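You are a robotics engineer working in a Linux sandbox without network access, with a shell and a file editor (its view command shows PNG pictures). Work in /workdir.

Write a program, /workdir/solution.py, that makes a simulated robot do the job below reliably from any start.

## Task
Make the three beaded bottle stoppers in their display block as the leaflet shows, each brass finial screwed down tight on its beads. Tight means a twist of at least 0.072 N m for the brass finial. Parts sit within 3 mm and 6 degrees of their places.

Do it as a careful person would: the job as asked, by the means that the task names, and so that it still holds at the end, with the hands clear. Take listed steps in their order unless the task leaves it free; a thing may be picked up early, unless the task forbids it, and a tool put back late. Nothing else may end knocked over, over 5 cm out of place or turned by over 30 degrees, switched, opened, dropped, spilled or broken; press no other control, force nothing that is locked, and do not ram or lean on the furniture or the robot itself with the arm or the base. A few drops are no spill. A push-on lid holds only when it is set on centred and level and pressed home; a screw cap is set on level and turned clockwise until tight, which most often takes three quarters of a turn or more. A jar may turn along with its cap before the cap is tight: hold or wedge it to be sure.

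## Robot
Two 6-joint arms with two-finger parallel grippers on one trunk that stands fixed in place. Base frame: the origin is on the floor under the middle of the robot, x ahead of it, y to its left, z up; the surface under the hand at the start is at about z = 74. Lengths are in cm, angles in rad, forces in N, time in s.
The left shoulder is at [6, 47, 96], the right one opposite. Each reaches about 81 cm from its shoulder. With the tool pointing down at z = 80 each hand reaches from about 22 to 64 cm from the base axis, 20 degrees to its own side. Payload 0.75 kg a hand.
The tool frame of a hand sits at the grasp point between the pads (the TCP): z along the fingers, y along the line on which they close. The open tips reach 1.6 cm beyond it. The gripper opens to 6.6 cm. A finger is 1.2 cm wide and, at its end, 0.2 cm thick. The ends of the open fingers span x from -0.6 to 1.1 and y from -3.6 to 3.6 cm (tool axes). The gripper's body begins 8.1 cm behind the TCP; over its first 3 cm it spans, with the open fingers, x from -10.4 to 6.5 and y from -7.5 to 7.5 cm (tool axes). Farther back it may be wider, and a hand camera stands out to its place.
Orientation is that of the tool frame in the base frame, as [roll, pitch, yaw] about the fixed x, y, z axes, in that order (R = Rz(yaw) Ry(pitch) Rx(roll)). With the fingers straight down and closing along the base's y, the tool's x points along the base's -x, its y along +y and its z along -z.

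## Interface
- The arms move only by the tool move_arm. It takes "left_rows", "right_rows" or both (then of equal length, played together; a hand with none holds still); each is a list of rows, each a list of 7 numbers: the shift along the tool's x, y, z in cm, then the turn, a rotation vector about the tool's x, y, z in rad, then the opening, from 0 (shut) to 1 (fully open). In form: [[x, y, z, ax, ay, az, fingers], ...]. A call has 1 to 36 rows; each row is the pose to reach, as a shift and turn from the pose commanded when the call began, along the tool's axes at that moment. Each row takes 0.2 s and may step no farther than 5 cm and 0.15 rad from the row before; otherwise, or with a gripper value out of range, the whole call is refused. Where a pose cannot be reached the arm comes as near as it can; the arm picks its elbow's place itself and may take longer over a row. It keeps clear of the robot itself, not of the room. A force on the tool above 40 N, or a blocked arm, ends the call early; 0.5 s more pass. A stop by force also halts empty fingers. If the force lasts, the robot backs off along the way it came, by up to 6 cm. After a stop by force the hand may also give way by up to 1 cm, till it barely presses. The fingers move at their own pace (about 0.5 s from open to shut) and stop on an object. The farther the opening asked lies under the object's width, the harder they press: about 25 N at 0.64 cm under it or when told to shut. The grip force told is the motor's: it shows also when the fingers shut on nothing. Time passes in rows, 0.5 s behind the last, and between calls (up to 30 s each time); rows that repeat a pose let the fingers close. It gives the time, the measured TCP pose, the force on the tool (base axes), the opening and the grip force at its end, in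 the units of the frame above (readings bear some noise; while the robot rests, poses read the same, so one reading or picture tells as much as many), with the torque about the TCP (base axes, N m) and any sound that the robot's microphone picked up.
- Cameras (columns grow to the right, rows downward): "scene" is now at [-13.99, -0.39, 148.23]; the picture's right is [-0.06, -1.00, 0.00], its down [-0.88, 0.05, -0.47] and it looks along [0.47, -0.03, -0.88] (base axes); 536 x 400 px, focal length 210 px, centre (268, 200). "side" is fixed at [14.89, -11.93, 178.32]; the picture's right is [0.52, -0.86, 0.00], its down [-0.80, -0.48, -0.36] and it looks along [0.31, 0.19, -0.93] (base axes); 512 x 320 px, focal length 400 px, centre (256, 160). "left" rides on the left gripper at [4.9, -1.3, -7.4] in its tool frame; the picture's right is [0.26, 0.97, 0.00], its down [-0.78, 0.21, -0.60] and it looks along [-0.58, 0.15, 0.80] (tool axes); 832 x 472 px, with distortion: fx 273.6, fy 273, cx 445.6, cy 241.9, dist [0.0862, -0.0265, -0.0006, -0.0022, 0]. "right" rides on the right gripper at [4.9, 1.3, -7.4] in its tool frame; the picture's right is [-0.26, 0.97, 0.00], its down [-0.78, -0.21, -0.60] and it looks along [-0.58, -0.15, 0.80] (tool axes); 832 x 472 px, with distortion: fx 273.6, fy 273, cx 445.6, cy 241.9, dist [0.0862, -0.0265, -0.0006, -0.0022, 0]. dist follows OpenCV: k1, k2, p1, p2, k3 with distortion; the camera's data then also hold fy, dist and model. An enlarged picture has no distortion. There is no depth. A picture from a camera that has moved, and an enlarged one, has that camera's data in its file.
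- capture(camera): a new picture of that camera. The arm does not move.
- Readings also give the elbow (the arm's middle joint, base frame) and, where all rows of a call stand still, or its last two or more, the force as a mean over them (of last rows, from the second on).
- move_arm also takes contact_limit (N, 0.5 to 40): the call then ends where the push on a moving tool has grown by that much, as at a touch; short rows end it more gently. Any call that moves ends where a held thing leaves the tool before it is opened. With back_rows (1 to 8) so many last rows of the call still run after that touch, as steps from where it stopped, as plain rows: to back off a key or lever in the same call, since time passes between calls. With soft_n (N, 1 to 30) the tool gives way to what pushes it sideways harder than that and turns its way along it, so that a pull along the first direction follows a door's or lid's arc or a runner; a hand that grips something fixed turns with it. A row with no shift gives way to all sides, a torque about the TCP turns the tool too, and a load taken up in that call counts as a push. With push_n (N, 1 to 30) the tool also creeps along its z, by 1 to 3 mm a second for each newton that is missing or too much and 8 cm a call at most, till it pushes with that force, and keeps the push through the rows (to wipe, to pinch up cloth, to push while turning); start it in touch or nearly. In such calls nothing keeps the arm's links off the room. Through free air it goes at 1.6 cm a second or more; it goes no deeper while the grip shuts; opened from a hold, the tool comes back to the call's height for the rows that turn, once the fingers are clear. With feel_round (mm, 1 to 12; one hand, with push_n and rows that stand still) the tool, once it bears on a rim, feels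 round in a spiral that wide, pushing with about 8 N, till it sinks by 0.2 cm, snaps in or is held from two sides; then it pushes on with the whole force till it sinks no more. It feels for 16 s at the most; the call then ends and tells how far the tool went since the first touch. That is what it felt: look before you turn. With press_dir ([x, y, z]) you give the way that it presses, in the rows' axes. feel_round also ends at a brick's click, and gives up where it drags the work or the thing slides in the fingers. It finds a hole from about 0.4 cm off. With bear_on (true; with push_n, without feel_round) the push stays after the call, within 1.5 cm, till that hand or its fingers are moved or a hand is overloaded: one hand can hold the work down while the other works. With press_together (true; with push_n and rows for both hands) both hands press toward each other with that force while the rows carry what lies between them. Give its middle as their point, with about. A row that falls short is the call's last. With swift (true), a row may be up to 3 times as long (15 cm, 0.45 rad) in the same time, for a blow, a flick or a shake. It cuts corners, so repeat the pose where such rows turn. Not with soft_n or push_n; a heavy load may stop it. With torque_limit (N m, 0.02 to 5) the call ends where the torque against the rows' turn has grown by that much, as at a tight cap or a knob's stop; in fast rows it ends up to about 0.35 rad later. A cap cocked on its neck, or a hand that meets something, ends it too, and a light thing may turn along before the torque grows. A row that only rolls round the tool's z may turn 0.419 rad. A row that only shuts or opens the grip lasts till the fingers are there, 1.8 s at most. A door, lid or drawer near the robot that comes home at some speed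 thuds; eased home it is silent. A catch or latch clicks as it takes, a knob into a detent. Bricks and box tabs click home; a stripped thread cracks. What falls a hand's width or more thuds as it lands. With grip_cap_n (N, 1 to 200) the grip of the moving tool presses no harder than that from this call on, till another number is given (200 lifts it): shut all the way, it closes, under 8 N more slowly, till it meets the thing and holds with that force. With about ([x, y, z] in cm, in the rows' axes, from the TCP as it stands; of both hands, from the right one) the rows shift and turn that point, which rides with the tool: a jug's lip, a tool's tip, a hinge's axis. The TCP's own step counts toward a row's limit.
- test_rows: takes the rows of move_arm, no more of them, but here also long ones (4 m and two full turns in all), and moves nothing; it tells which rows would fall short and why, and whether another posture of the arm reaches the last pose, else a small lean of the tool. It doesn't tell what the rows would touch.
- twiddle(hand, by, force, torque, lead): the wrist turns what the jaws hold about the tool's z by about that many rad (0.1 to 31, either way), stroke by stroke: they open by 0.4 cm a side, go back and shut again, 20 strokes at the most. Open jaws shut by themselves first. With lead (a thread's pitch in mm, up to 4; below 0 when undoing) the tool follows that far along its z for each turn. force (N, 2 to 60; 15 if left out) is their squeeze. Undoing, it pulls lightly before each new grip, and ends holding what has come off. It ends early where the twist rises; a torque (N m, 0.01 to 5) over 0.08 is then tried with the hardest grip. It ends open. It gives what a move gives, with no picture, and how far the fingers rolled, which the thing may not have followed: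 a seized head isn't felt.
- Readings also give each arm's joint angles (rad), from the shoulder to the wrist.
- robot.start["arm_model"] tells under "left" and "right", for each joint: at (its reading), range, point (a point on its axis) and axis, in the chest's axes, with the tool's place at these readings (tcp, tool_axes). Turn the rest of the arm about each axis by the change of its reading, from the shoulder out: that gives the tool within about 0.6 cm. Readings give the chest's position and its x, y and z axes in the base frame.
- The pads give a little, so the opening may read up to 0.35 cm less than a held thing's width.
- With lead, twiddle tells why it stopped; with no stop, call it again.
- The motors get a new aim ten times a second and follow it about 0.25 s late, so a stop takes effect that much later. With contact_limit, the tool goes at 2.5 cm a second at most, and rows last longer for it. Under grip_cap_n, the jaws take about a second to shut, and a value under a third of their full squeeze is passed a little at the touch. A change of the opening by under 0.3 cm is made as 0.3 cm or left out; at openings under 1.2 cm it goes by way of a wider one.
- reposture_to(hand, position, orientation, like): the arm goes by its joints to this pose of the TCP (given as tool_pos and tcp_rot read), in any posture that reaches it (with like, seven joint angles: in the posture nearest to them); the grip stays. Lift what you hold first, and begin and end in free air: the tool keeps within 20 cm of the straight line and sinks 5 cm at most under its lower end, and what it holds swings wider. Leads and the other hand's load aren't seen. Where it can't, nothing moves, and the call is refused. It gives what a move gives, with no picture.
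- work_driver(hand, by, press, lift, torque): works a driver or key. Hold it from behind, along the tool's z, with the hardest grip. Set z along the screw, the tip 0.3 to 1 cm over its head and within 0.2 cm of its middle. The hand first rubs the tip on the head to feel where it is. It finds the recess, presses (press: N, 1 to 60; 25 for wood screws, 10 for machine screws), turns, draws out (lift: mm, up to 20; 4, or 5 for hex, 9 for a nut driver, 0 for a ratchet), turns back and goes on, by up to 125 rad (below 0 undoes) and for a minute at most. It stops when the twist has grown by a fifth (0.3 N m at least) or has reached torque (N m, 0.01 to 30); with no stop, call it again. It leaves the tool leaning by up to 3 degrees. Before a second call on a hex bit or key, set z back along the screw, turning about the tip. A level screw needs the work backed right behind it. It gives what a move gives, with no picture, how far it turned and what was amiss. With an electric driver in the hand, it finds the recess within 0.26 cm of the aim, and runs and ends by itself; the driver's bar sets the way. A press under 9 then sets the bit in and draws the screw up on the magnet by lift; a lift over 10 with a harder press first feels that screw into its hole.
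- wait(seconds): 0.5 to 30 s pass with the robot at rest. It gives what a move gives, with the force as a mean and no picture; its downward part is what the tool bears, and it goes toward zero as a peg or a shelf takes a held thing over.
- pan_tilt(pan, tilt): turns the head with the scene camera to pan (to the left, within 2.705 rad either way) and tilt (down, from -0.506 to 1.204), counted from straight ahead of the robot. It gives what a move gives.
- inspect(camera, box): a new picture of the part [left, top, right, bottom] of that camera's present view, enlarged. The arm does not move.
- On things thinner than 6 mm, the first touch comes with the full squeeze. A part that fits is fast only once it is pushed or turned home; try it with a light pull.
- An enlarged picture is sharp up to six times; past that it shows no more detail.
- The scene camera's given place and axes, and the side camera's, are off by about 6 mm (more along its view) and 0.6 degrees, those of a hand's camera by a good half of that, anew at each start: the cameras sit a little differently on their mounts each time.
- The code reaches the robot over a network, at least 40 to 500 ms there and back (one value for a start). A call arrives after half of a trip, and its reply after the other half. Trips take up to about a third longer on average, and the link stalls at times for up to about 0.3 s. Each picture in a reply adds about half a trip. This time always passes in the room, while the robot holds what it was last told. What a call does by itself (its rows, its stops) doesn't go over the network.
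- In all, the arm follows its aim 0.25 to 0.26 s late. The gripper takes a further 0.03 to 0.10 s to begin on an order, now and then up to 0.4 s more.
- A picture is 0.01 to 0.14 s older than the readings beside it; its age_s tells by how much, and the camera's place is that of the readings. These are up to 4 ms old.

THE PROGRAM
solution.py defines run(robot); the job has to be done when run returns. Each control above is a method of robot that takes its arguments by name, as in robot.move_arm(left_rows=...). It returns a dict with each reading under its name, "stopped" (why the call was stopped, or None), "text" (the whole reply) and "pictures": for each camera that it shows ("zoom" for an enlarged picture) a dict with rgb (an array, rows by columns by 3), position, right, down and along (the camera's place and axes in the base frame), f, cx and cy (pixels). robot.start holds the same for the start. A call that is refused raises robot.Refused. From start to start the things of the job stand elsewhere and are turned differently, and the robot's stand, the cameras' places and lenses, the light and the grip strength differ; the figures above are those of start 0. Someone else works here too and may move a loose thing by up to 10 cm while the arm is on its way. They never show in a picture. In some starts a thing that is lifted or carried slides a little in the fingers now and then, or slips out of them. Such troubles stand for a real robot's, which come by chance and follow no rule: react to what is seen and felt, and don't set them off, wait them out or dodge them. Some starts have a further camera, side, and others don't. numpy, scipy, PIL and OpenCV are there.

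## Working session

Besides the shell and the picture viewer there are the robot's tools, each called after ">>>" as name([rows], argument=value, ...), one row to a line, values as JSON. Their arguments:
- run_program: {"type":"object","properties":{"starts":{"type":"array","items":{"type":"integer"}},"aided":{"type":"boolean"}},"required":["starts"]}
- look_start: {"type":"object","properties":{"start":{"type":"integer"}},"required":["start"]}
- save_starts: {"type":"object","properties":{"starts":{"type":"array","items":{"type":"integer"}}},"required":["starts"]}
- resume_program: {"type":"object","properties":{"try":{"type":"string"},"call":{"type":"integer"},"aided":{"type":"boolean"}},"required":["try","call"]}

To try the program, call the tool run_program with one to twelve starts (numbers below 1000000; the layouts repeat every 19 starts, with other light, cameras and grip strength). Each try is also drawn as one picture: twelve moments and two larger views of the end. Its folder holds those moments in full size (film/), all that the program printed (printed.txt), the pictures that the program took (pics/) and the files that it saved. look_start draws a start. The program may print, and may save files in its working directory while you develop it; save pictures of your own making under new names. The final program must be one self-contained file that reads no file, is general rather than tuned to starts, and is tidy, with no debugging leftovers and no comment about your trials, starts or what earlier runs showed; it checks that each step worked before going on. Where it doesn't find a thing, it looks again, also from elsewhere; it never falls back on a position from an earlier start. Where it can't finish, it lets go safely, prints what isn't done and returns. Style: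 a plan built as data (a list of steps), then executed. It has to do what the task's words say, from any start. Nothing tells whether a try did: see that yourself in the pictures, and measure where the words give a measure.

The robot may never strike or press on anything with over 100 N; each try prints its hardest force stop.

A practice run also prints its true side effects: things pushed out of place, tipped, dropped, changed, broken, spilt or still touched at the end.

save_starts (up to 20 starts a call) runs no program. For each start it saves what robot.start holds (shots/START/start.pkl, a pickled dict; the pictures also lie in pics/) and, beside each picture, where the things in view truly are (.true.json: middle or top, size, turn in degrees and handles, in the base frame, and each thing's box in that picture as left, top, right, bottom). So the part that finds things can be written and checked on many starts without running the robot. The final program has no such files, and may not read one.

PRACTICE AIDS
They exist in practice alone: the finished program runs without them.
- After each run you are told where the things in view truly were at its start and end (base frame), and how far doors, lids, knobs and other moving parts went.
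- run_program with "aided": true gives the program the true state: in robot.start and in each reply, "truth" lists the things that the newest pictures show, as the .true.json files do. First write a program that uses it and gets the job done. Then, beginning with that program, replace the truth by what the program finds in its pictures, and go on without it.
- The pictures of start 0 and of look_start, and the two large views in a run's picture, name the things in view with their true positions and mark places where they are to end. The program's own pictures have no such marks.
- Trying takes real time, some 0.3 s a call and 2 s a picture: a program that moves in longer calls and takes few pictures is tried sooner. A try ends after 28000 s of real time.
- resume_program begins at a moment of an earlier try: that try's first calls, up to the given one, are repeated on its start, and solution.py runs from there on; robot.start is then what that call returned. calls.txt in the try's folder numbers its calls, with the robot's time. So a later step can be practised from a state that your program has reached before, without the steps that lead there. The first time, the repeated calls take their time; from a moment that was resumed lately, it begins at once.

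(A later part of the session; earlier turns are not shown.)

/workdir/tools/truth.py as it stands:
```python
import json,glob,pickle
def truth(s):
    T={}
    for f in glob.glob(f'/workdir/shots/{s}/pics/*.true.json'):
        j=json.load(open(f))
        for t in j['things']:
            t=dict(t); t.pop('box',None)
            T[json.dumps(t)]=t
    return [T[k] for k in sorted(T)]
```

```bash
cd /workdir/src; sed -n 1,300p i_skills.py
```

```text
# ------------------------------------------------------------ looking around

# Places of the left hand (x, y, z, heading, lean), mirrored for the right one.
SURVEY = [(30, 36, 92, -15, -20), (32, 42, 96, -5, -25), (42, 54, 92, 20, -25), (48, 50, 94, 45, -25),
          (49, 48, 95, 30, 15), (44, 49, 97, -50, -25), (57, 28, 96, -95, 15), (53, 17, 96, -100, 15),
          (38, 26, 96, -75, 10), (46, 20, 92, -60, 40), (40, 10, 94, -50, 30), (42, 4, 97, -45, 20),
          (36, 0, 95, -20, 60), (44, 14, 99, -30, 50), (44, 26, 100, -15, 25), (28, 22, 90, 10, 25),
          (34, 12, 102, 25, 5), (30, 4, 92, -10, 15), (26, 10, 96, -55, -10), (32, 18, 98, -20, 0)]


class Scout:
    """Finds the things with the hands' cameras, and again when they are not where they were."""

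    def __init__(self, cell):
        self.cell = cell

    def stations(self, vary):
        """The survey's places as arms and joint angles, a little varied if so asked."""
        found = []
        for arm, place in itertools.product(self.cell.arms, SURVEY):
            with suppress(Trouble):
                found.append((arm, self.cell.station(arm, *(place + vary * np.random.uniform(-1, 1, 5) * [2, 3, 2, 10, 5]))))
        return found

    def tour(self, stations):
        """Pictures from those of the stations that are clear."""
        cell, views = self.cell, []
        for arm, goal in stations:
            if cell.obstacles(arm, parked=True).gaps(arm.balls(goal, FULL_OPEN)).min() > 1.5:
                with suppress(Trouble):
                    cell.travel(arm, goal, FULL_OPEN)
                    views.append(arm.look())
        if len(views) < 2:
            raise Trouble("the arms can't get about to look")
        return views

    def survey(self, vary):
        """Calibrate the arms and find everything. Gives the leaflet's beads for each hole."""
        cell, views = self.cell, self.tour(self.stations(vary))
        points, _ = calibrate(views, {arm.hand: arm.kinematics for arm in cell.arms})
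        for arm in cell.arms:
            arm.target = arm.joints
        block = find_block(views)
        board = find_board(views, block.p[2] + BLOCK.bottom)
        table = Pose(board.p + BOARD.bottom * UP)
        cell.leaflet = find_leaflet(views, points, block, table.p[2])
        cell.block, cell.board, cell.table, cell.fixtures = block, board, table, []
        find_parts(cell, views)
        cell.fixtures = [(REST, part.pose) for part in cell.parts if part.shape is STEM and part.pose is not None]
        return read_leaflet(views, cell.leaflet, cell.parts)

    def search(self, part):
        """Look for a part near the place where it was last seen, and then everywhere."""
        def distance(station):
            camera = station[0].camera_at(station[1])
            return norm(camera.p - part.last_seen) * (1.5 - unit(part.last_seen - camera.p) @ camera.axis)

        if part.last_seen is not None:
            stations = self.stations(False)
            limit = sorted(map(distance, stations))[6]
            find_parts(self.cell, self.tour([station for station in stations if distance(station) < limit]))
        if part.pose is None:
            self.recount()
        if part.pose is None:
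            raise Trouble(f"the {part} is nowhere to be seen")

    def recount(self):
        """Find the block, with what stands in it, and all loose parts anew."""
        cell, views = self.cell, self.tour(self.stations(True))
        block = find_block(views)
        for part in cell.parts:
            if part.hole is None:
                part.lose()
            else:
                part.pose = block @ cell.block.inverse() @ part.pose
        cell.block = block
        find_parts(cell, views)

    def examine(self, arm, part):
        """Take a close look at a loose part. If it turns out to be another of its colour, the two are swapped."""
        cell, place, span = self.cell, part.pose.p, part.shape.radius + 0.8
        view = arm.look(part.pose.place(corners_of((-2.2, 2.2), (-2.2, 2.2), (-span, span))))
        looker, ground = Looker([view], place, span, cell.screens([part])), cell.ground(place)
        fits = []
        for other in cell.parts:
            if other is part and part.shape is STEM:
                fits.append((*recognise(looker, STEM, [part.pose], 0.4, 1), part))
            elif other is part or (other.colour == part.colour and other.shape is not part.shape and other.hole is None):
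                guesses = [other.shape.standing(place, axes, ground) for axes in other.shape.attitudes]
                score, pose = recognise(looker, other.shape, guesses, 0.3, 4)
                fits.append((score - 0.12 * (other is not part), pose, other))
        score, pose, seen = max(fits, key=lambda fit: fit[0])
        note("examine", part, [(round(f[0], 2), str(f[2])) for f in fits], pose.p, pose.p - place, pose.axis)  #DEV
        shot(view, [(seen.shape, pose)], f"{part} {score:.2f}", cell.screens([part]))  #DEV
        if score < 0.3:
            part.lose()
            raise Trouble(f"the {part} is not where it was")
        part.pose, seen.pose = seen.pose, pose
        if seen is not part:
            raise Trouble(f"that is the {seen} and not the {part}")

    def look_at(self, arms, hole, top):
        """Pictures of what stands in a hole, up to that point."""
        ends = np.array([self.cell.block.place(HOLES[hole]), top])
        return [arm.look((ends[:, None] + corners_of(*[(-1.8, 1.8)] * 3)).reshape(-1, 3)) for arm in arms]

    def compare(self, views, hole, shape, guess, modes, held=False):
        """Fit a part in the pictures, after laying each of them onto what stands in the hole already.

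        Gives how far that base lies from its known place in the first picture, and the part's score and pose.
        """
        cell, stack = self.cell, [part for part in self.cell.stack(hole) if part.shape.seat < shape.seat]
        foot, mouth = cell.block.place(HOLES[hole]), cell.mouth(hole, shape)
        screens = [thing for thing in cell.screens(cell.stack(hole)) if stack or thing[0] is not BLOCK] + views[0].screens
        if stack:
            base = [(COLLAR, stack[0].pose), (ROD, stack[0].pose)] + [(part.shape, part.pose) for part in stack[1:]]
            pivot, play, radius = stack[0].pose.place(STEM.bottom * UP), spread([0.02, 0.02, 0.1], 0.2), 4.5
        else:
            base, pivot, play, radius = [(BLOCK, cell.block)], foot, spread([0, 0, 0.005], 0.2), 8
        fits = [Looker([view], (foot + mouth) / 2, radius, screens + [(shape, guess)]).fit(base, pivot, play) for view in views]
        if max(fit.score for fit in fits) < 0.25:
            raise Astray(f"the {base[0][0].name} is not where it was")
        marks = [fit.motion.place(mouth) for fit in fits]
        note("   base", [(round(fit.score, 2), mark - mouth) for fit, mark in zip(fits, marks)])  #DEV
        for view, mark in zip(views, marks):
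            view.pose = view.pose.shifted(marks[0] - mark)
        placed = [(body, fits[0].motion @ pose) for body, pose in base]
        guess = guess if held else fits[0].motion @ guess
        fit = Looker(views, guess.p, shape.radius + 0.8, screens + placed).fit([(shape, guess)], guess.p, modes)
        note("   part", round(fit.score, 2), guess.gap_to(fit.motion @ guess) * np.repeat([57.3, 1], 3))  #DEV
        for view, base_fit in zip(views, fits): shot(view, placed + [(shape, fit.motion @ guess)], f"{base_fit.score:.2f} {fit.score:.2f}", screens)  #DEV
        return fits[0].motion, fit.score, fit.motion @ guess

    def sees_seated(self, arms, part, hole, attitudes, least_score):
        """Whether the part rests on its seat in one of these attitudes. If not, it counts as lost."""
        shape, place = part.shape, self.cell.seat(part.shape, hole) + 0.35 * (part.shape is FINIAL) * UP
        views, sightings = self.look_at(arms, hole, place + shape.top * UP), []
        part.lose()
        for guess in (Pose(place, axes) for axes in attitudes):
            offset, score, pose = self.compare(views, hole, shape, guess, spread([0.02, 0.02, 0.15], [0.1, 0.1, 0.2]))
            sightings.append((score, offset.inverse() @ pose))
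        score, pose = max(sightings, key=lambda sighting: sighting[0])
        if score > least_score and abs(pose.p[2] - place[2]) < 0.45:
            part.pose, part.hole = Pose(np.r_[place[:2], pose.p[2]] if shape is FINIAL else place, about(2, heading_of(pose.R[:, 0]))), hole
            check("confirm", arms[0], part, hole, round(score, 2), pose.p - place)  #DEV
        else: note("not seated", part, score, pose.p - place)  #DEV
        return part.hole is not None

    def has_fallen_home(self, part, hole):
        """Whether a part that was lost over its hole has come to rest on its seat."""
        if part.last_seen is None or norm((part.last_seen - self.cell.seat(part.shape, hole))[:2]) > 2.5:
            return False
        for arm in self.cell.arms:
            self.cell.park(arm)
        return self.sees_seated(self.cell.arms, part, hole, leaning(0, 22, 90 if part.shape in (CUBE, STEM) else 1), 0.4)

    def read_turn(self, views, hole):
        """How far the stem has turned clockwise since it was last seen. The cube tells which face of the collar is which."""
        stem, cube = self.cell.stack(hole)[:2]
        looker, turns = Looker(views[:1], stem.pose.p, 3.0, self.cell.screens([stem, cube])), []
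        for part, shape, period in ((stem, COLLAR, 60), (cube, CUBE, 90)):
            guesses = [Pose(part.pose.p, about(2, -turn * DEG) @ part.pose.R) for turn in range(0, period, 15)]
            fits = [(looker.fit([(shape, guess)], guess.p, spread([0, 0, 0.12], 0.15)), guess) for guess in guesses]
            fit, guess = max(fits, key=lambda found: found[0].score)
            turns.append(-heading_of((fit.motion @ guess).R[:, 0]) + heading_of(part.pose.R[:, 0]))
            part.pose = Pose(part.pose.p, (fit.motion @ guess).R)
            note("   turn", shape.name, round(fit.score, 2), round(wrap(turns[-1]) / DEG))  #DEV
        choices = wrap(turns[0] - 18 * DEG, 60 * DEG) + np.array([18, 78, 138]) * DEG
        return min(choices, key=lambda turn: abs(wrap(turn - turns[1], 90 * DEG)) + 0.04 * turn)


# ------------------------------------------------------------------ handling

class Fitter:
    """Picks parts up, lays them down, and puts them into the holes and onto the rods."""

    def __init__(self, cell, scout):
        self.cell, self.scout, self.held, self.widths = cell, scout, None, {}

    def plan(self, part, hole, whim, begun=()):
        way = Planner(self.cell, part, hole, whim).best(begun)[1]
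        if way is None:
            raise Trouble(f"there is no way to move the {part}")
        note("way", part, show(way))  #DEV
        return way

    def carry(self, part, hole, whim):
        """Bring a part to its seat in a hole or, without one, to a free spot."""
        for _ in range(5):
            put = self.pick(part, hole, whim)
            if put.final and hole is not None:
                return self.insert(part, hole, put)
            self.lay_down(part, put)
            if put.final:
                return None
        raise Trouble(f"the {part} won't lie as it should")

    def pick(self, part, hole, whim):
        """Go to the part, look at it and lift it. Gives the reach with which to put it."""
        way = self.plan(part, hole, whim)
        for _ in range(5):
            self.cell.travel(way[0].arm, way[0].joints[1], way[0].opening(part.shape))
            self.scout.examine(way[0].arm, part)
            way = self.plan(part, hole, whim)
            if way[0].is_near():
                break
        else:
            raise Trouble(f"no grip on the {part} holds up to a closer look")
        pick, arm = way[0], way[0].arm
        arm.width = pick.opening(part.shape)
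        arm.line(pick.tool.shifted(-2.5 * pick.tool.axis), pick.tool)
        arm.settle(pick.tool)
        arm.grip(0)
        note("gripped", part, arm.opening, arm.pose.local(part.pose.p), pick.grip.p)  #DEV
        part.lose()
        self.held, arm.load = (part, pick), (part.shape, pick.grip)
        self.check_grip(arm, part)
        arm.line(pick.tool.raised(pick.lift))
        self.check_grip(arm, part)
        self.widths[part.shape] = arm.opening
        return way[1]

    def check_grip(self, arm, part):
        if not 0.72 * part.shape.width < arm.opening < part.shape.width + 0.3:
            raise Trouble(f"the {part} is not in the {arm.hand} hand")

    def let_go(self, arm, part, pose, opening):
        arm.grip(opening)
        part.pose, self.held, arm.load = pose, None, None
        tool = arm.kinematics.tool(arm.target)
        arm.line(tool.shifted(-STAND_OFF * tool.axis))

    def lay_down(self, part, put):
        arm = put.arm
        self.cell.travel(arm, put.joints[2])
        arm.line(put.tool.raised(0.6))
        arm.line(put.tool, pace=0.3, free=False)
        self.check_grip(arm, part)
        self.let_go(arm, part, self.cell.laid(part.shape, put.part), put.opening(part.shape))

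    def empty_hand(self):
        """Lay down what is still held after a trouble, or note where it was lost."""
        if self.held is None:
            return
        (part, pick), arm = self.held, self.held[1].arm
        place = (arm.pose @ arm.load[1]).p
        if arm.opening < 0.8:
            part.last_seen, self.held, arm.load = place, None, None
            return
        over_block = self.cell.ground(place) > self.cell.board.p[2] + 1
        clear = self.cell.mouth(1, part.shape)[2] + HOVER - part.shape.bottom if over_block else self.cell.board.p[2] + LIFT
        arm.line(arm.pose.raised(max(clear - place[2], 0)))
        self.lay_down(part, self.plan(part, None, 0.3, [pick])[1])

    def holding_at(self, arm, point):
        """The tool pose that holds its part upright, with the part's bottom at that point."""
        shape, grip = arm.load
        axes = (arm.pose @ grip).R
        return Pose(point - shape.bottom * UP, swing(axes[:, 2], UP) @ axes) @ grip.inverse()

    def sight(self, arm, part, hole):
        """See how the part lies in the hand, where it may have slid. Gives the hole's mouth or the rod's tip."""
        shape, held, sightings = part.shape, arm.pose @ arm.load[1], []
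        views = self.scout.look_at([arm, self.cell.other(arm)], hole, held.place(shape.top * UP))
        for doubt in (1, 3):
            play = doubt * spread([0.03, 0.07, 0.03], [0.2, 0.12, 0.2], arm.pose.R)
            sightings.append(self.scout.compare(views, hole, shape, held, play, held=True))
            if sightings[0][1] > 0.5:
                break
        offset, score, pose = sightings[-1] if sightings[-1][1] > sightings[0][1] + 0.08 else sightings[0]
        if score < 0.25:
            raise Trouble(f"the {part} does not lie in the hand as it should")
        arm.load = shape, arm.pose.inverse() @ pose
        return offset.place(self.cell.mouth(hole, shape))

    def line_up(self, arm, part, hole):
        """Hover until the pictures show the part upright over its mouth, which is given."""
        for _ in range(5):
            self.check_grip(arm, part)
            mouth = self.sight(arm, part, hole)
            goal = self.holding_at(arm, mouth + HOVER * UP)
            gap = arm.pose.gap_to(goal)
            if norm(gap[:3]) < 0.12 and norm(gap[3:5]) < 0.9:
                return mouth
            arm.line(goal)
        raise Trouble(f"the {part} won't come into line")

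    def insert(self, part, hole, put):
        """Lower the part into the hole or onto the rod. Where it misses, lift it and aim again."""
        cell, arm, shape = self.cell, put.arm, part.shape
        by_corners = shape is STEM and arm.opening < 2.72
        arm.load = shape, put.grip @ Pose(np.zeros(3), about(2, by_corners * np.pi / 6))
        cell.travel(arm, put.joints[2])
        for attempt in range(5):
            mouth = self.line_up(arm, part, hole) + 0.12 * (attempt > 1) * level(2.1 * attempt)
            above = self.holding_at(arm, mouth + 0.35 * UP)
            arm.line(above, pace=0.5)
            arm.settle(above, arm.load[1].place(shape.bottom * UP))
```

```bash
cd /workdir/src; sed -n 301,520p i_skills.py; cat j_plan.py; cat spy.py ck.py
```

```text
            check("above", arm, part, hole, arm.pose.gap_to(above)[3:])  #DEV
            if self.start_thread(arm, part, hole, mouth) if shape is FINIAL else self.slide_on(arm, part, hole, mouth):
                axes = rested(shape, arm.pose @ arm.load[1], 0.5).R
                self.let_go(arm, part, Pose(cell.seat(shape, hole), axes), put.opening(shape))
                if not self.scout.sees_seated([arm, cell.other(arm)], part, hole, [axes], 0.25):
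                    raise Trouble(f"the {part} is not on its seat")
                return
            arm.line(self.holding_at(arm, mouth + HOVER * UP))
        raise Trouble(f"the {part} won't go down")

    def lower(self, arm, point, pace):
        """Whether the held part's bottom got down to that point."""
        goal = self.holding_at(arm, point)
        arm.line(goal, pace=pace, free=False)
        note("   lowered", arm.pose.p - goal.p, arm.reading("force"))  #DEV
        return arm.pose.p[2] < goal.p[2] + 0.4

    def miss(self, arm, part, hole):
        """How far the held part's bottom is seen from the mouth."""
        mouth = self.sight(arm, part, hole)
        check("miss", arm, part, hole, (arm.pose @ arm.load[1]).place(part.shape.bottom * UP) - mouth)  #DEV
        return (arm.pose @ arm.load[1]).place(part.shape.bottom * UP) - mouth

    def slide_on(self, arm, part, hole, mouth):
        """Whether the part found its hole or rod, and went down to where it is let go."""
        shape = part.shape
        if not self.lower(arm, mouth - 0.9 * UP, 0.4):
            return False
        miss = self.miss(arm, part, hole)
        depth = (self.cell.mouth(hole, shape) - self.cell.seat(shape, hole))[2] - shape.bottom - release_of(shape)
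        return norm(miss[:2]) < 0.6 and miss[2] < -0.3 and self.lower(arm, mouth - depth * UP, 0.8)

    def start_thread(self, arm, part, hole, mouth):
        """Set the finial on the rod and give it a first turn. From here on, lifting it could pull the stem out."""
        part.last_seen, self.held = mouth, None
        for _ in range(3):
            self.lower(arm, mouth - 0.4 * UP, 0.25)
            miss = self.miss(arm, part, hole) * [1, 1, 0]
            if norm(miss) < 0.2:
                break
            mouth = (arm.pose @ arm.load[1]).place(FINIAL.bottom * UP) * [1, 1, 0] - miss + mouth * UP
            arm.line(self.holding_at(arm, mouth + 0.35 * UP), pace=0.4, free=False)
        else:
            self.lower(arm, mouth - 0.4 * UP, 0.25)
        turning = Swing(self.cell, arm, arm.kinematics.tool(arm.target), (arm.pose @ arm.load[1]).p, hole)
        turning.go(turning.last, Wedge())
        check("turned", arm, part, hole, turning.last / DEG)  #DEV
        return True


# ------------------------------------------------------------------ screwing

TURN = 2 * np.pi
PIVOT_DEPTH = 9.0
STROKES = np.array([30, 37.5, 45, 82.5, 90, 97.5, 105]) * DEG


@dataclass
class Wedge:
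    """How the hand jams a stem in its hole: it tilts it along the line of the jaws and pushes along the fingers.

    The allowance is how much farther a finial that is down on its beads may be turned with this wedge.
    """
    tilt: float = 0.0
    push: float = 0.0
    allowance: float = 3.5 * TURN


# Whenever the stem turns along with the finial, the next wedge takes over. From the fourth on, they hold it
# against more than the twist that counts as tight.
WEDGES = [Wedge(0, 0.15), Wedge(5 * DEG, 0.3), Wedge(6.5 * DEG, 0.5, 2 * TURN), Wedge(7.5 * DEG, 0.6, 130 * DEG),
          Wedge(8.5 * DEG, 0.6)] + 4 * [Wedge(9 * DEG, 0.65)]


class Swing:
    """A leaning hand that goes round the upright axis of a stopper, from the first angle clockwise to the last."""

    STEP = 7.5 * DEG

    def __init__(self, cell, arm, tool, centre, hole, wedge=Wedge()):
        self.arm, self.tool, self.centre, self.angle = arm, tool, centre, 0.0
        obstacles = cell.obstacles(arm, cell.stack(hole), parked=True)
        self.first, self.last = (way * min(self.limit(obstacles, way, one) for one in (Wedge(), wedge)) for way in (1, -1))

    def pose(self, angle, wedge=Wedge()):
        tilt = wedge.tilt * self.arm.side * np.cross(UP, self.tool.R[:, 1])
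        jam = moved(self.centre - PIVOT_DEPTH * UP, np.r_[tilt, wedge.push * self.tool.axis])
        return moved(self.centre, np.r_[angle * UP, 0, 0, 0]) @ jam @ self.tool

    def limit(self, obstacles, way, wedge):
        """How far the hand can go that way."""
        kinematics, last, reached = self.arm.kinematics, None, 0.0
        for angle in np.arange(11) * self.STEP:
            pose = self.pose(way * angle, wedge)
            q = kinematics.solve(pose, EASY_JOINTS if last is None else last)
            if (q is None or kinematics.spare(pose) < 0.8 or (last is not None and abs(q - last).max() > 0.5)
                    or room_for(obstacles, self.arm, q, FINIAL.width + JAW_PLAY) < 0.5):
                break
            last, reached = q, angle
        return reached

    def go(self, angle, wedge=None):
        """Swing to that angle, either in free air or with the finial in the jaws and a wedge on the way."""
        angles = np.linspace(self.angle, angle, int(abs(angle - self.angle) / self.STEP + 0.99) + 1)
        if wedge is None:
            poses = [self.pose(on) for on in angles[len(angles) > 1:]]
        else:
            poses = [self.pose(on, wedge) for on in np.r_[self.angle, angles, angle]] + [self.pose(angle)]
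        self.angle = angle
        self.arm.follow(self.arm.trace(poses), wedge is None)


class Turner:
    """Screws a finial down in strokes, since the arms can't reach it from straight above."""

    def __init__(self, cell, scout, widths):
        self.cell, self.scout, self.widths, self.swing, self.hole = cell, scout, widths, None, None

    def come_to(self, hole):
        """Bring the open hand with the widest swing to the finial."""
        cell, pose, swings = self.cell, self.cell.stack(hole)[-1].pose, []
        for arm, lean, aside in itertools.product(cell.arms, np.array([30, 40, 50]) * DEG, (0, -30 * DEG, 30 * DEG)):
            tool = hand_at(FINIAL, pose, aim(heading_of(pose.p - arm.kinematics.shoulder) + aside, lean))
            swing = Swing(cell, arm, tool, pose.p, hole, WEDGES[-1])
            swings.append((min(swing.first - swing.last, STROKES[-1]) * (2 - lean) - 0.1 * abs(aside), swing))
        swing = max(swings, key=lambda found: found[0])[1]
        note("swings", [(s.arm.hand[0], round(s.first / DEG), round(s.last / DEG)) for _, s in swings if s.first - s.last], swing.arm.hand, swing.tool.axis)  #DEV
        if swing.first - swing.last < STROKES[0]:
            raise Trouble("no hand can turn the finial")
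        self.swing, self.hole, tool = swing, hole, swing.tool
        cell.travel(swing.arm, swing.arm.solve(tool.shifted(-STAND_OFF * tool.axis), EASY_JOINTS), FINIAL.width + JAW_PLAY)
        self.watch([swing.arm, cell.other(swing.arm)])
        swing.go(0.0)

    def watch(self, arms):
        """Aim the swing at the finial. Gives the gap under it, and how far the stem has turned along."""
        swing, hole, finial = self.swing, self.hole, self.cell.stack(self.hole)[-1]
        views = self.scout.look_at(arms, hole, finial.pose.p)
        followed = self.scout.read_turn(views, hole)
        offset, score, seen = self.scout.compare(views, hole, FINIAL, finial.pose, spread(0, [0.1, 0.1, 0.08]))
        if score < 0.25:
            finial.lose()
            raise Trouble("the finial is not on its rod")
        change = np.clip(offset.local(seen.p) - finial.pose.p, -0.25, 0.25)
        finial.pose = finial.pose.raised(0.4 * change[2])
        centre, gap = offset.place(finial.pose.p + change * [1, 1, 0]), (finial.pose.p - self.cell.seat(FINIAL, hole))[2]
        swing.tool, swing.centre = swing.tool.shifted(centre - swing.centre), centre
        check("watch", swing.arm, finial, hole, "gap %.2f followed %.0f" % (gap, followed / DEG), centre - self.cell.seat(FINIAL, hole))  #DEV
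        note("     change", change, round(score, 2))  #DEV
        return gap, followed

    def take_hold(self):
        """Shut the jaws on the finial's knurl. The opening tells if they are on the barrel below or on the dome."""
        swing, arm = self.swing, self.swing.arm
        for _ in range(4):
            arm.settle(swing.pose(swing.angle))
            arm.grip(0)
            excess = arm.opening - self.widths[FINIAL]
            note("   hold", arm.opening, round(excess, 2))  #DEV
            if abs(excess) < 0.1:
                return
            arm.grip(FINIAL.width + JAW_PLAY)
            swing.tool = swing.tool.raised(0.15 * np.sign(excess))
        raise Trouble("the jaws find no hold on the finial")

    def stroke(self, angle, wedge):
        """Turn the finial clockwise by that angle, swing back with open jaws, and watch what came of it."""
        swing = self.swing
        start = (swing.first + swing.last + angle) / 2
        if abs(start - swing.angle) > 0.01:
            swing.go(start)
            self.watch([swing.arm])
        self.take_hold()
        swing.go(start - angle, wedge)
        swing.arm.grip(FINIAL.width + JAW_PLAY)
        swing.go(start)
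        return self.watch([swing.arm])

    def screw_down(self):
        """Turn the finial until it is down on the beads and the hardest wedge no longer holds the stem."""
        strokes = STROKES[STROKES < self.swing.first - self.swing.last + 0.01]
        stage, left, gap = 0, WEDGES[0].allowance, release_of(FINIAL)
        for _ in range(int(9 * TURN / strokes[-1]) + 25):
            angle = strokes[-1] if stage < 2 or gap > 0.25 else strokes[:3][-1]
            gap, followed = self.stroke(angle, WEDGES[stage])
            left -= (angle - followed) * (gap < 0.2)
            stage += followed > 13 * DEG
            note("  stroke", round(angle / DEG), "stage", stage, "left", round(left / DEG))  #DEV
            if stage == len(WEDGES) or left <= 0:
                break
            left = min(left, WEDGES[stage].allowance)
        if gap > 0.3 or (stage < len(WEDGES) and left > 0):
            raise Trouble("the finial does not come down on the beads")

    def face_front(self):
        """Turn the whole stopper until it shows the faces that the leaflet shows."""
        swing, (stem, cube) = self.swing, self.cell.stack(self.hole)[:2]
        for _ in range(6):
            self.watch([swing.arm, self.cell.other(swing.arm)])
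            collar_turn, cube_turn = (heading_of(self.cell.block.R.T @ part.pose.R[:, 0]) for part in (stem, cube))
            angles = (cube_turn + 3 * DEG) % (TURN / 4) - 3 * DEG + np.array([0, TURN / 4])
            angle = min(angles, key=lambda turn: abs(wrap(collar_turn - turn - TURN / 12, TURN / 6)) + 0.05 * turn)
            note("  front", round(collar_turn / DEG), round(cube_turn / DEG), round(angle / DEG))  #DEV
            if angle < 4 * DEG:
                return
            self.stroke(min(angle, swing.first - swing.last), Wedge())

    def leave(self):
        self.swing.go(0.0)
        tool = self.swing.tool
        self.swing.arm.line(tool.shifted(-STAND_OFF * tool.axis))


# ------------------------------------------------------------------ the plan

HOLE_NAMES = ("left", "middle", "right")
BEADS = {CUBE: ("teal", "purple", "pink"), ROUND: ("white", "yellow", "blue"), BARREL: ("pink", "teal", "white")}


@dataclass
class Step:
    """An action of the job, with the hole that it serves and the parts that it may use."""
    action: str
    hole: int = None
    parts: tuple = ()

    def __str__(self):
        words = [self.action.replace("_", " ")] + [f"the {part}" for part in self.parts[:1]]
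        return " ".join(words + ([] if self.hole is None else [f"({HOLE_NAMES[self.hole]} stopper)"]))


def make_plan(parts, design):
    """The middle stopper comes first, as the outer ones would stand in its way."""
    stems, finials = ([part for part in parts if part.shape is shape] for shape in (STEM, FINIAL))
    plan = [Step("make_room")]
    for hole in (1, 0, 2):
        plan.append(Step("put_on", hole, tuple(stems)))
        plan += [Step("put_on", hole, (bead,)) for bead in design[hole]]
        plan += [Step("put_on", hole, tuple(finials)), Step("screw_down", hole, tuple(finials))]
    return plan + [Step("stand_clear")]


class Job:
    """The actions of the plan, and what to do when one of them goes wrong."""

    def __init__(self, robot):
        parts = [Part(shape, colour) for shape, colours in BEADS.items() for colour in colours]
        parts += [Part(shape, colour) for shape, colour in 3 * [(STEM, "steel"), (FINIAL, "brass")]]
        self.cell = Cell(robot, parts)
        self.scout = Scout(self.cell)
        self.fitter = Fitter(self.cell, self.scout)
        self.turner = Turner(self.cell, self.scout, self.fitter.widths)
        self.design = None

    def do(self, step, attempts=6):
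        """Whether the step got done."""
        for attempt in range(attempts):
            try:
                getattr(self, step.action)(step, attempt)
                return True
            except Trouble as trouble:
                print(f"{step}: {trouble}")
                note("TROUBLE", step, trouble)  #DEV
                self.recover(trouble)
        return False

    def recover(self, trouble):
        """Get the hands empty and clear of the work."""
        for action in (self.fitter.empty_hand, self.cell.draw_back) + isinstance(trouble, Astray) * (self.scout.recount,):
            with suppress(Trouble):
                action()

    def look_round(self, step, attempt):
        for arm in self.cell.arms:
            arm.reposture(arm.joints)
        self.design = self.scout.survey(attempt > 0)

    def make_room(self, step, attempt):
        """Move the parts to free spots that the stoppers would cut off."""
        stoppers = [(shape, Pose(self.cell.seat(shape, hole))) for shape in (STEM, CUBE, ROUND, BARREL, FINIAL) for hole in range(3)]
        for part in self.cell.parts:
            if part.pose is None:
                self.scout.search(part)
            if not Planner(self.cell, part, None, extra=stoppers).can_pick():
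                self.fitter.carry(part, None, 0.3 * attempt)

    def put_on(self, step, attempt):
        """Put on whichever of the step's parts is easiest to bring there."""
        loose = [part for part in step.parts if part.hole is None]
        if any(self.scout.has_fallen_home(part, step.hole) for part in loose if part.pose is None):
            return
        if all(part.pose is None for part in loose):
            self.scout.search(loose[0])
        loose = [part for part in loose if part.pose is not None]
        part = min(loose, key=lambda part: len(loose) > 1 and Planner(self.cell, part, step.hole).best()[0])
        self.fitter.carry(part, step.hole, 0.3 * attempt)

    def screw_down(self, step, attempt):
        if self.cell.stack(step.hole)[-1].shape is not FINIAL:
            self.put_on(step, attempt)
        self.turner.come_to(step.hole)
        self.turner.screw_down()
        self.turner.face_front()
        self.turner.leave()

    def stand_clear(self, step, attempt):
        for arm in self.cell.arms:
            self.cell.park(arm)


def run(robot):
    job = Job(robot)
    if not job.do(Step("look_round"), attempts=3):
        print("Not done: no stopper is made, as the things could not be found.")
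        return
    undone = []
    for step in make_plan(job.cell.parts, job.design):
        given_up = step.hole is not None and any(other.hole == step.hole for other in undone)
        if given_up or not job.do(step):
            undone.append(step)
    for step in undone:
        print(f"Not done: {step}.")


# ================= development wrapper
import pickle as _pk, time as _tm, traceback as _tb, os as _os, builtins as _bi
np.set_printoptions(precision=2, suppress=True, linewidth=200, legacy='1.25')
_LOG = open('log.txt', 'a', buffering=1)
def note(*a):
    _bi.print('%4d %6.1f' % (SPY.n, SPY.last['clock']), *a, file=_LOG)
def show(way): return ' '.join('%s%s(%d,%d)%s'%(r.arm.hand[0].upper() if i%2==0 else '>','' if i%2==0 or r.final else '@%.0f,%.0f'%tuple(r.part.p[:2]),round(np.degrees(heading_of(r.tool.R[:,1])-np.pi/2)+540)%360-180,round(np.degrees(r.lean)),'snug'*r.snug) for i,r in enumerate(way))
def shot(view, things, text, screens=()):
    img = view.rgb.copy()
    try:
        for u in outline(things, view, view.screens + list(screens), 300)[1]:
            cv2.circle(img, (int(round(u[0] * 16)), int(round(u[1] * 16))), 14, (255, 0, 0), -1, cv2.LINE_AA, 4)
    except Exception as e: text += str(e)
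    cv2.putText(img, f'{view.call} {text}', (4, 18), 0, .6, (255, 255, 0), 1, cv2.LINE_AA)
    _os.makedirs('shots', exist_ok=True); cv2.imwrite('shots/%04d.jpg' % view.call, img[..., ::-1])
def check(tag, arm, part, hole, *a):
    T = SPY.last.get('truth') or []; out = ''
    if T:
        p = JOB.cell.block.place(HOLES[hole]); mine = part.pose.p if part.pose is not None else (arm.pose @ arm.load[1]).p
        def near(name, at): return min([t for t in T if name in t['name']], key=lambda t: norm(np.array(t['centre']) - at), default=None)
        t, s = near(part.shape.name, mine), near('stem', p + 2 * UP)
        if t: out += ' | true %s yaw %s tilt %s' % (t['centre'], t['yaw'], t['tilt'])
        if s and s is not t: out += ' stem %s yaw %s tilt %s' % (s['centre'], s['yaw'], s['tilt'])
    note('  ', tag, *a, out)
class Spy:
    def __init__(s, robot, n=0):
        s.robot, s.start, s.Refused, s.log, s.events, s.n, s.last = robot, robot.start, robot.Refused, [], [], n, robot.start
        s.offset = n; s.log.append(('start', {}, s.strip(robot.start)))
    def strip(s, r):
        r = dict(r); r['pictures'] = {c: {k: v for k, v in p.items() if k != 'rgb'} for c, p in r.get('pictures', {}).items()}
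        return r
    def __getattr__(s, name):
        if name.startswith('__'): raise AttributeError(name)
        def f(**k):
            r = getattr(s.robot, name)(**k); s.n += 1
            s.log.append((name, k, s.strip(r))); s.last = {**s.last, **r}
            if r.get('stopped'): note('   !! stopped: %s' % r['stopped'])
            x = [l for l in r['text'].split('\n') if any(w in l for w in ('sound', 'hear', 'thud', 'crack', 'click', 'short'))]
            if x: note('   !!', x)
            return r
        return f
    def save(s):
        _pk.dump(dict(log=s.log, events=s.events, offset=s.offset), open('spy.pkl', 'wb'))
_look = Arm.look
def look(self, points=None):
    v = _look(self, points); v.call = SPY.n
    SPY.events.append(('view', SPY.n, self.hand, v.joints, self.kinematics.errors.copy(), self.opening, TAG[0]))
    return v
Arm.look = look
TAG = ['survey']
def _names(): return {id(v): k for k, v in globals().items() if isinstance(v, Shape) or (isinstance(v, type) and v.__module__ == Pose.__module__)}
class _P(_pk.Pickler):
    def persistent_id(s, o):
        if isinstance(o, Spy): return 'SPY'
        if isinstance(o, Shape) and o in FINGERS: return 'FINGERS[%d]' % FINGERS.index(o)
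        return s.names.get(id(o))
class _U(_pk.Unpickler):
    def persistent_load(s, k): return eval(k, globals())
def checkpoint(state, name):
    _os.makedirs('ck', exist_ok=True)
    with open('ck/%s.pkl' % name, 'wb') as f:
        p = _P(f); p.names = _names(); p.dump((SPY.n, state))
RESUME, STOP, EXPERIMENT = None, None, None
def run(robot):
    global SPY, JOB
    SPY = robot = Spy(robot); t0 = _tm.process_time()
    try:
        if RESUME:
            SPY.n, (job, plan, first, undone) = _U(open(RESUME, 'rb')).load(); JOB = job; SPY.offset = SPY.n
            if EXPERIMENT: return EXPERIMENT(job)
        else:
            JOB = job = Job(robot)
            if not job.do(Step("look_round"), attempts=3): return print('no survey')
            plan, first, undone = make_plan(job.cell.parts, job.design), 0, []
            note('design', [[str(p) for p in h] for h in job.design], 'block', job.cell.block.p)
            for p in job.cell.parts: note('  ', p, None if p.pose is None else (p.pose.p, p.pose.axis))
        for k in range(first, STOP or len(plan)):
            step = plan[k]; TAG[0] = str(step); note('==== STEP', k, step, 'cpu %.0f' % (_tm.process_time() - t0)); checkpoint((job, plan, k, undone), '%02d' % k)
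            given_up = step.hole is not None and any(other.hole == step.hole for other in undone)
            if given_up or not job.do(step): undone.append(step)
        note('==== END'); checkpoint((job, plan, k + 1, undone), '%02d' % (k + 1))
        for step in undone: print(f"Not done: {step}.")
    except BaseException:
        note(_tb.format_exc()); print(_tb.format_exc()[-600:])
    finally:
        SPY.save()
# load a checkpoint offline
import glob,os,sys
os.chdir('/tmp')
for f in sorted(glob.glob('/workdir/src/[a-j]_*.py'))+['/workdir/src/spy.py','/workdir/src/dv.py']: exec(compile(open(f).read(),f,'exec'))
def load(run,k):
    global SPY
    SPY=None
    n,(job,plan,first,undone)=_U(open(f'/workdir/runs/{run}/ck/{k:02d}.pkl','rb')).load(); return job,plan
```

```bash
cd /workdir; cat src/dv.py src/t33.py; head -60 runs/038_start72/log.txt; cat runs/038_start72/printed.txt | head -30; ls runs/038_start72 shots | head -60
```

```text
# dev helpers
import pickle,time,sys,glob,os
sys.path.insert(0,'/workdir/dev'); sys.path.insert(0,'/workdir/tools')
from sheet import sheet
from truth import truth
np.set_printoptions(precision=2,suppress=True,linewidth=200)
def tpose(t):
    h=(t['yaw']+90)*DEG
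    R=about(2,h)@about(1,t['tilt']*DEG)@about(2,np.pi/2)
    return Pose(np.array(t['centre'],float),R)
def shape_of(name):
    for s in (CUBE,ROUND,BARREL,FINIAL,STEM,BLOCK,BOARD):
        if s.name in name: return s
def draw(view,things,screens=(),img=None,col=(255,0,0),count=400,r=1):
    img=view.rgb.copy() if img is None else img
    P,U,N=outline(things,view,view.screens+list(screens),count)
    for u in U: cv2.circle(img,(int(round(u[0]*16)),int(round(u[1]*16))),int(r*16),col,-1,cv2.LINE_AA,4)
    return img
def old_views(run,s):
    st=pickle.load(open(f'/workdir/shots/{s}/start.pkl','rb'))
    K={h:Kinematics(st['arm_model'][h],np.array(st['chest position'])) for h in HANDS}
    old=pickle.load(open(f'/workdir/dev/cal{s}.pkl','rb'))
    for h in HANDS: K[h].errors=old[h]*np.r_[K[h].signs,np.ones(10)]
    V=[]
    for l in pickle.load(open(f'/workdir/runs/{run}/log.pkl','rb')):
        h=l['cam']
        if h not in HANDS: V.append(None); continue
        v=View(l['pic'],h); r=l['read']; v.tag=l.get('tag'); v.read=r
        T=Pose(np.array(r[h+'_tool_pos']),Rotation.from_euler('xyz',r[h+'_tcp_rot']).as_matrix())
        v.joints=K[h].solve(T,K[h].joints_of(r[h+'_joint angles']),-.1)
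        v.pose=K[h].true_camera(v.joints,v.told); v.tool=K[h].tool(v.joints+K[h].bend(v.joints))
        v.fingers=fingers_of(v.pose.inverse()@v.tool,r[h+'_opening']); V.append(v)
    return V,K
_truth=truth
def truth(s):
    T=_truth(s%19)
    if not any('block' in t['name'] for t in T):
        st=[t for t in T if 'stem' in t['name']]
        T.append(dict(name='display block',centre=[st[0]['centre'][0]-.1,max(t['centre'][1] for t in st)+19,77.3],yaw=-90,tilt=0))
    return T
from PIL import Image
class Run:
    def __init__(s,name):
        s.dir=f'/workdir/runs/{name}'; d=pickle.load(open(s.dir+'/spy.pkl','rb')); s.log,s.events=d['log'],d['events']; s.start=s.log[0][2]
        s.K={h:Kinematics(s.start['arm_model'][h],np.array(s.start['chest position'])) for h in HANDS}
        s.ve={e[1]:e for e in s.events if e[0]=='view'}; s.off=d.get('offset',0)
        for e in s.ve.values(): s.K[e[2]].errors=e[4]
        s.seed=int(name.split('start')[1].split('_')[0])
        F=sorted([f for f in glob.glob(s.dir+'/pics/*.png') if not os.path.basename(f).startswith('000_')],key=lambda f:int(os.path.basename(f).split('_')[0]))
        N=[n for n,e in enumerate(s.log) if n and e[2]['pictures']]; s.files=dict(zip(N[::-1],F[::-1]))
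        if len(N)!=len(F): print('pictures',len(N),len(F))
    def view(s,n,final=True):
        _,_,h,q,err,op,tag=s.ve[n]; (key,p),=s.log[n][2]['pictures'].items()
        f=s.files[n]
        v=View(dict(p,rgb=np.array(Image.open(f).convert('RGB'))),h); v.joints,v.call,v.tag,v.opening=q,n,tag,op
        s.place(v,None if final else err); v.truth=s.log[n][2].get('truth'); return v
    def place(s,v,err=None):
        K=s.K[v.camera]; v.pose=K.true_camera(v.joints,v.told,err); v.tool=K.tool(v.joints+K.bend(v.joints,err)); v.fingers=fingers_of(v.pose.inverse()@v.tool,v.opening)
    def views(s,f): return [s.view(n) for n,e in s.ve.items() if f(e[6])]
def rest_pose(t):
    P=tpose(t); S=shape_of(t['name'])
    if S is STEM: P=Pose(P.p,P.R@about(2,np.pi/6))
    if S is BLOCK: P=Pose(P.p+2.1*UP)
    if S is BOARD: P=Pose(P.p+.1*UP)
    return S,P
def note(*a): print(*a)
# summary of the screwing in runs
import re,sys,glob,numpy as np
wrap=lambda a,p=360:(a+p/2)%p-p/2
for run in sys.argv[1:]:
  for d in sorted(glob.glob('/workdir/runs/'+run+'*')):
    print('##',d.split('/')[-1]); last=None; o=[]; holds=[]
    for l in open(d+'/log.txt'):
        if '====' in l:
            if o: print(' '.join(o)); print('   holds',' '.join(holds))
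            o=[]; holds=[]; last=None; net=0
            if 'screw' in l: print(l.strip()[:90])
        if 'TROUBLE' in l or '!!' in l: o.append('\n'+l.strip()[:200]+'\n')
        if ' hold ' in l: holds.append(l.split()[-1])
        m=re.search(r'watch gap (\S+) followed (\S+) (\[.*?\])(?:  \| true (\[.*?\]) yaw (\S+) tilt (\S+) stem (\[.*?\]) yaw (\S+))?',l)
        if m:
            cur='g%s f%s'%(m[1],m[2])
            if m[4]:
                f,s=float(m[5]),float(m[8])
                if last: net-=wrap(f-s-last[0]+last[1]); cur+='/%d n%d'%(-wrap(s-last[1]),net)
                last=f,s; end=m[4]+' stem yaw '+m[8]
            else: end=m[3]
        m=re.search(r'stroke (\d+) stage (\d+)',l)
        if m: o.append('[%s %s s%s]'%(m[1],cur,m[2]))
        if ' front ' in l: o.append('{'+' '.join(l.split()[2:])+' '+cur+' '+end+'}')
    if o: print(' '.join(o)); print('   holds',' '.join(holds))
  84  110.9 block [0, 0.14, 0.15, 0.76]
  84  110.9 board [0, 0.68, 0.27]
  84  110.9 leaflet [0, 0.53]
  84  110.9 stem? [ 55.25 -13.75  80.68] 0.18 [ 55.46 -12.83  80.83] [0.33 0.94 0.03]
  84  110.9 stem? [55.25  5.25 80.68] 0.16 [55.91  3.   80.88] [ 0.32 -0.95  0.02]
  84  110.9 stem? [ 54.5  -30.    76.48] 0.55 [ 56.84 -29.44  76.38] [ 1.   -0.01  0.03]
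  84  110.9 stem? [ 54.75 -36.    76.48] 0.54 [ 56.78 -35.62  76.4 ] [ 1.   -0.01  0.02]
  84  110.9 stem? [ 55.   -23.75  76.48] 0.64 [ 56.7  -23.28  76.46] [ 1.   -0.01 -0.01]
  84  110.9 spot? [35.   13.25 76.03] 0.92 ['teal'] {'barrel': 0.28, 'cube': 0.66}
  84  110.9 spot? [49.   17.75 76.03] 0.9 ['blue'] {'round': 0.62}
  84  110.9 spot? [55.   35.   76.03] 0.71 ['teal'] {'barrel': 0.47, 'cube': 0.26}
  84  110.9 spot? [36.75 26.75 76.03] 0.66 ['purple'] {'cube': 0.64}
  84  110.9 spot? [ 36.5  -41.75  76.03] 0.53 ['brass', 'yellow'] {'finial': 0.6, 'round': 0.28}
  84  110.9 spot? [ 38.25 -15.25  76.03] 0.53 ['brass', 'yellow'] {'finial': 0.72, 'round': 0.29}
  84  110.9 spot? [ 46.75 -20.    76.03] 0.5 ['brass', 'yellow'] {'finial': 0.67, 'round': 0.3}
  84  110.9 spot? [38.75 18.   76.03] 0.45 ['pink'] {'barrel': 0.27, 'cube': 0.76}
  84  110.9 spot? [45.25 -0.75 76.03] 0.4 ['white'] {'round': 0.61, 'barrel': 0.24}
  84  110.9 spot? [46.25  7.5  76.03] 0.34 ['white'] {'round': 0.41, 'barrel': 0.53}
  84  110.9 spot? [38.   35.25 76.03] 0.3 ['pink'] {'barrel': 0.52, 'cube': 0.28}
  84  110.9 spot? [65.25 20.75 76.03] 0.25 ['white'] {'round': 0.67, 'barrel': 0.33}
  84  110.9 spot? [ 54.75 -14.    80.23] 0.23 ['brass'] {'finial': 0.19}
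  84  110.9 spot? [ 59.25 -34.75  76.03] 0.21 ['brass'] {'finial': 0.28}
  84  110.9 spot? [ 59.   -28.5   76.03] 0.2 ['brass'] {'finial': 0.26}
  84  110.9 spot? [ 59.25 -22.5   76.03] 0.16 ['brass'] {'finial': 0.31}
  84  110.9 spot? [ 59.25 -30.25  76.03] 0.16 ['brass'] {'finial': 0.29}
  84  110.9 cube [{'teal': 0.01, 'purple': 0.29, 'pink': 0.35}, {'teal': 0.32, 'purple': 0.09, 'pink': 0.12}, {'teal': 0.37, 'purple': 0.22, 'pink': 0.02}]
  84  110.9 round [{'white': 0.01, 'yellow': 0.23, 'blue': 0.3}, {'white': 0.22, 'yellow': 0.03, 'blue': 0.5}, {'white': 0.31, 'yellow': 0.55, 'blue': 0.02}]
  84  110.9 barrel [{'pink': 0.04, 'teal': 0.38, 'white': 0.17}, {'pink': 0.3, 'teal': 0.06, 'white': 0.17}, {'pink': 0.13, 'teal': 0.24, 'white': 0.01}]
  84  110.9 design [['teal cube', 'white round', 'pink barrel'], ['purple cube', 'yellow round', 'teal barrel'], ['pink cube', 'blue round', 'white barrel']] block [56.87 -4.31 79.33]
  84  110.9    teal cube (array([34.74, 13.02, 75.96]), array([0., 0., 1.]))
  84  110.9    purple cube (array([36.54, 26.62, 75.88]), array([0., 0., 1.]))
  84  110.9    pink cube (array([38.68, 17.99, 75.98]), array([0., 0., 1.]))
  84  110.9    white round (array([65.49, 20.47, 76.02]), array([0., 0., 1.]))
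  84  110.9    yellow round None
  84  110.9    blue round (array([49.14, 17.92, 75.96]), array([0., 0., 1.]))
  84  110.9    pink barrel (array([37.88, 35.37, 75.93]), array([0., 0., 1.]))
  84  110.9    teal barrel (array([54.96, 35.01, 76.05]), array([0., 0., 1.]))
  84  110.9    white barrel (array([46.35,  7.31, 75.99]), array([0., 0., 1.]))
  84  110.9    steel stem (array([ 56.7 , -23.28,  76.46]), array([ 1.  , -0.01, -0.01]))
  84  110.9    brass finial (array([ 46.7 , -19.94,  76.18]), array([0., 0., 1.]))
  84  110.9    steel stem (array([ 56.78, -35.62,  76.4 ]), array([ 1.  , -0.01,  0.02]))
  84  110.9    brass finial (array([ 36.4 , -41.67,  76.03]), array([0., 0., 1.]))
  84  110.9    steel stem (array([ 56.84, -29.44,  76.38]), array([ 1.  , -0.01,  0.03]))
  84  110.9    brass finial (array([ 38.29, -15.27,  76.11]), array([0., 0., 1.]))
  84  110.9 ==== STEP 0 make room cpu 70
 166  255.1 block [0, 0.14, 0.12, 0.77]
 166  255.1 stem? [ 54.75 -23.75  76.48] 0.61 [ 56.77 -23.24  76.39] [ 1.   -0.01 -0.01]
 166  255.1 stem? [ 54.75 -29.75  76.48] 0.62 [ 56.72 -29.47  76.46] [ 1.   -0.01  0.  ]
 166  255.1 stem? [ 54.5  -36.    76.48] 0.53 [ 56.78 -35.66  76.42] [ 1.   -0.01  0.03]
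 166  255.1 spot? [35.   13.   76.03] 0.93 ['teal'] {'barrel': 0.24, 'cube': 0.72}
 166  255.1 spot? [49.   17.75 76.03] 0.89 ['blue'] {'round': 0.56}
 166  255.1 spot? [36.75 26.75 76.03] 0.67 ['purple'] {'cube': 0.66}
 166  255.1 spot? [55.   35.   76.03] 0.65 ['teal'] {'barrel': 0.45, 'cube': 0.28}
 166  255.1 spot? [ 38.25 -15.25  76.03] 0.52 ['brass', 'yellow'] {'finial': 0.66, 'round': 0.32}
 166  255.1 spot? [ 36.5  -41.75  76.03] 0.51 ['brass', 'yellow'] {'finial': 0.58, 'round': 0.26}
 166  255.1 spot? [ 46.5  -20.    76.03] 0.49 ['brass', 'yellow'] {'finial': 0.71, 'round': 0.35}
 166  255.1 spot? [38.75 18.   76.03] 0.45 ['pink'] {'barrel': 0.26, 'cube': 0.75}
 166  255.1 spot? [45.25 -0.75 76.03] 0.39 ['white'] {'round': 0.63, 'barrel': 0.28}
 166  255.1 spot? [46.25  7.25 76.03] 0.31 ['white'] {'round': 0.4, 'barrel': 0.52}
 166  255.1 spot? [37.75 35.25 76.03] 0.26 ['pink'] {'barrel': 0.58, 'cube': 0.3}
make room: the yellow round is nowhere to be seen
make room: the yellow round is nowhere to be seen
make room: the yellow round is nowhere to be seen
make room: the yellow round is nowhere to be seen
make room: the yellow round is nowhere to be seen
make room: the yellow round is nowhere to be seen
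put on the yellow round (middle stopper): the yellow round is nowhere to be seen
put on the yellow round (middle stopper): the yellow round is nowhere to be seen
put on the yellow round (middle stopper): the yellow round is nowhere to be seen
put on the yellow round (middle stopper): the yellow round is nowhere to be seen
put on the yellow round (middle stopper): the yellow round is nowhere to be seen
put on the yellow round (middle stopper): the yellow round is nowhere to be seen
Not done: make room.
Not done: put on the yellow round (middle stopper).
Not done: put on the teal barrel (middle stopper).
Not done: put on the brass finial (middle stopper).
Not done: screw down the brass finial (middle stopper).
runs/038_start72:
calls.txt
ck
film
film.png
log.txt
pics
printed.txt
shots
solution.py
spy.pkl

shots:
0
1
10
11
12
13
14
15
16
17
18
2
3
4
5
6
7
8
9
```

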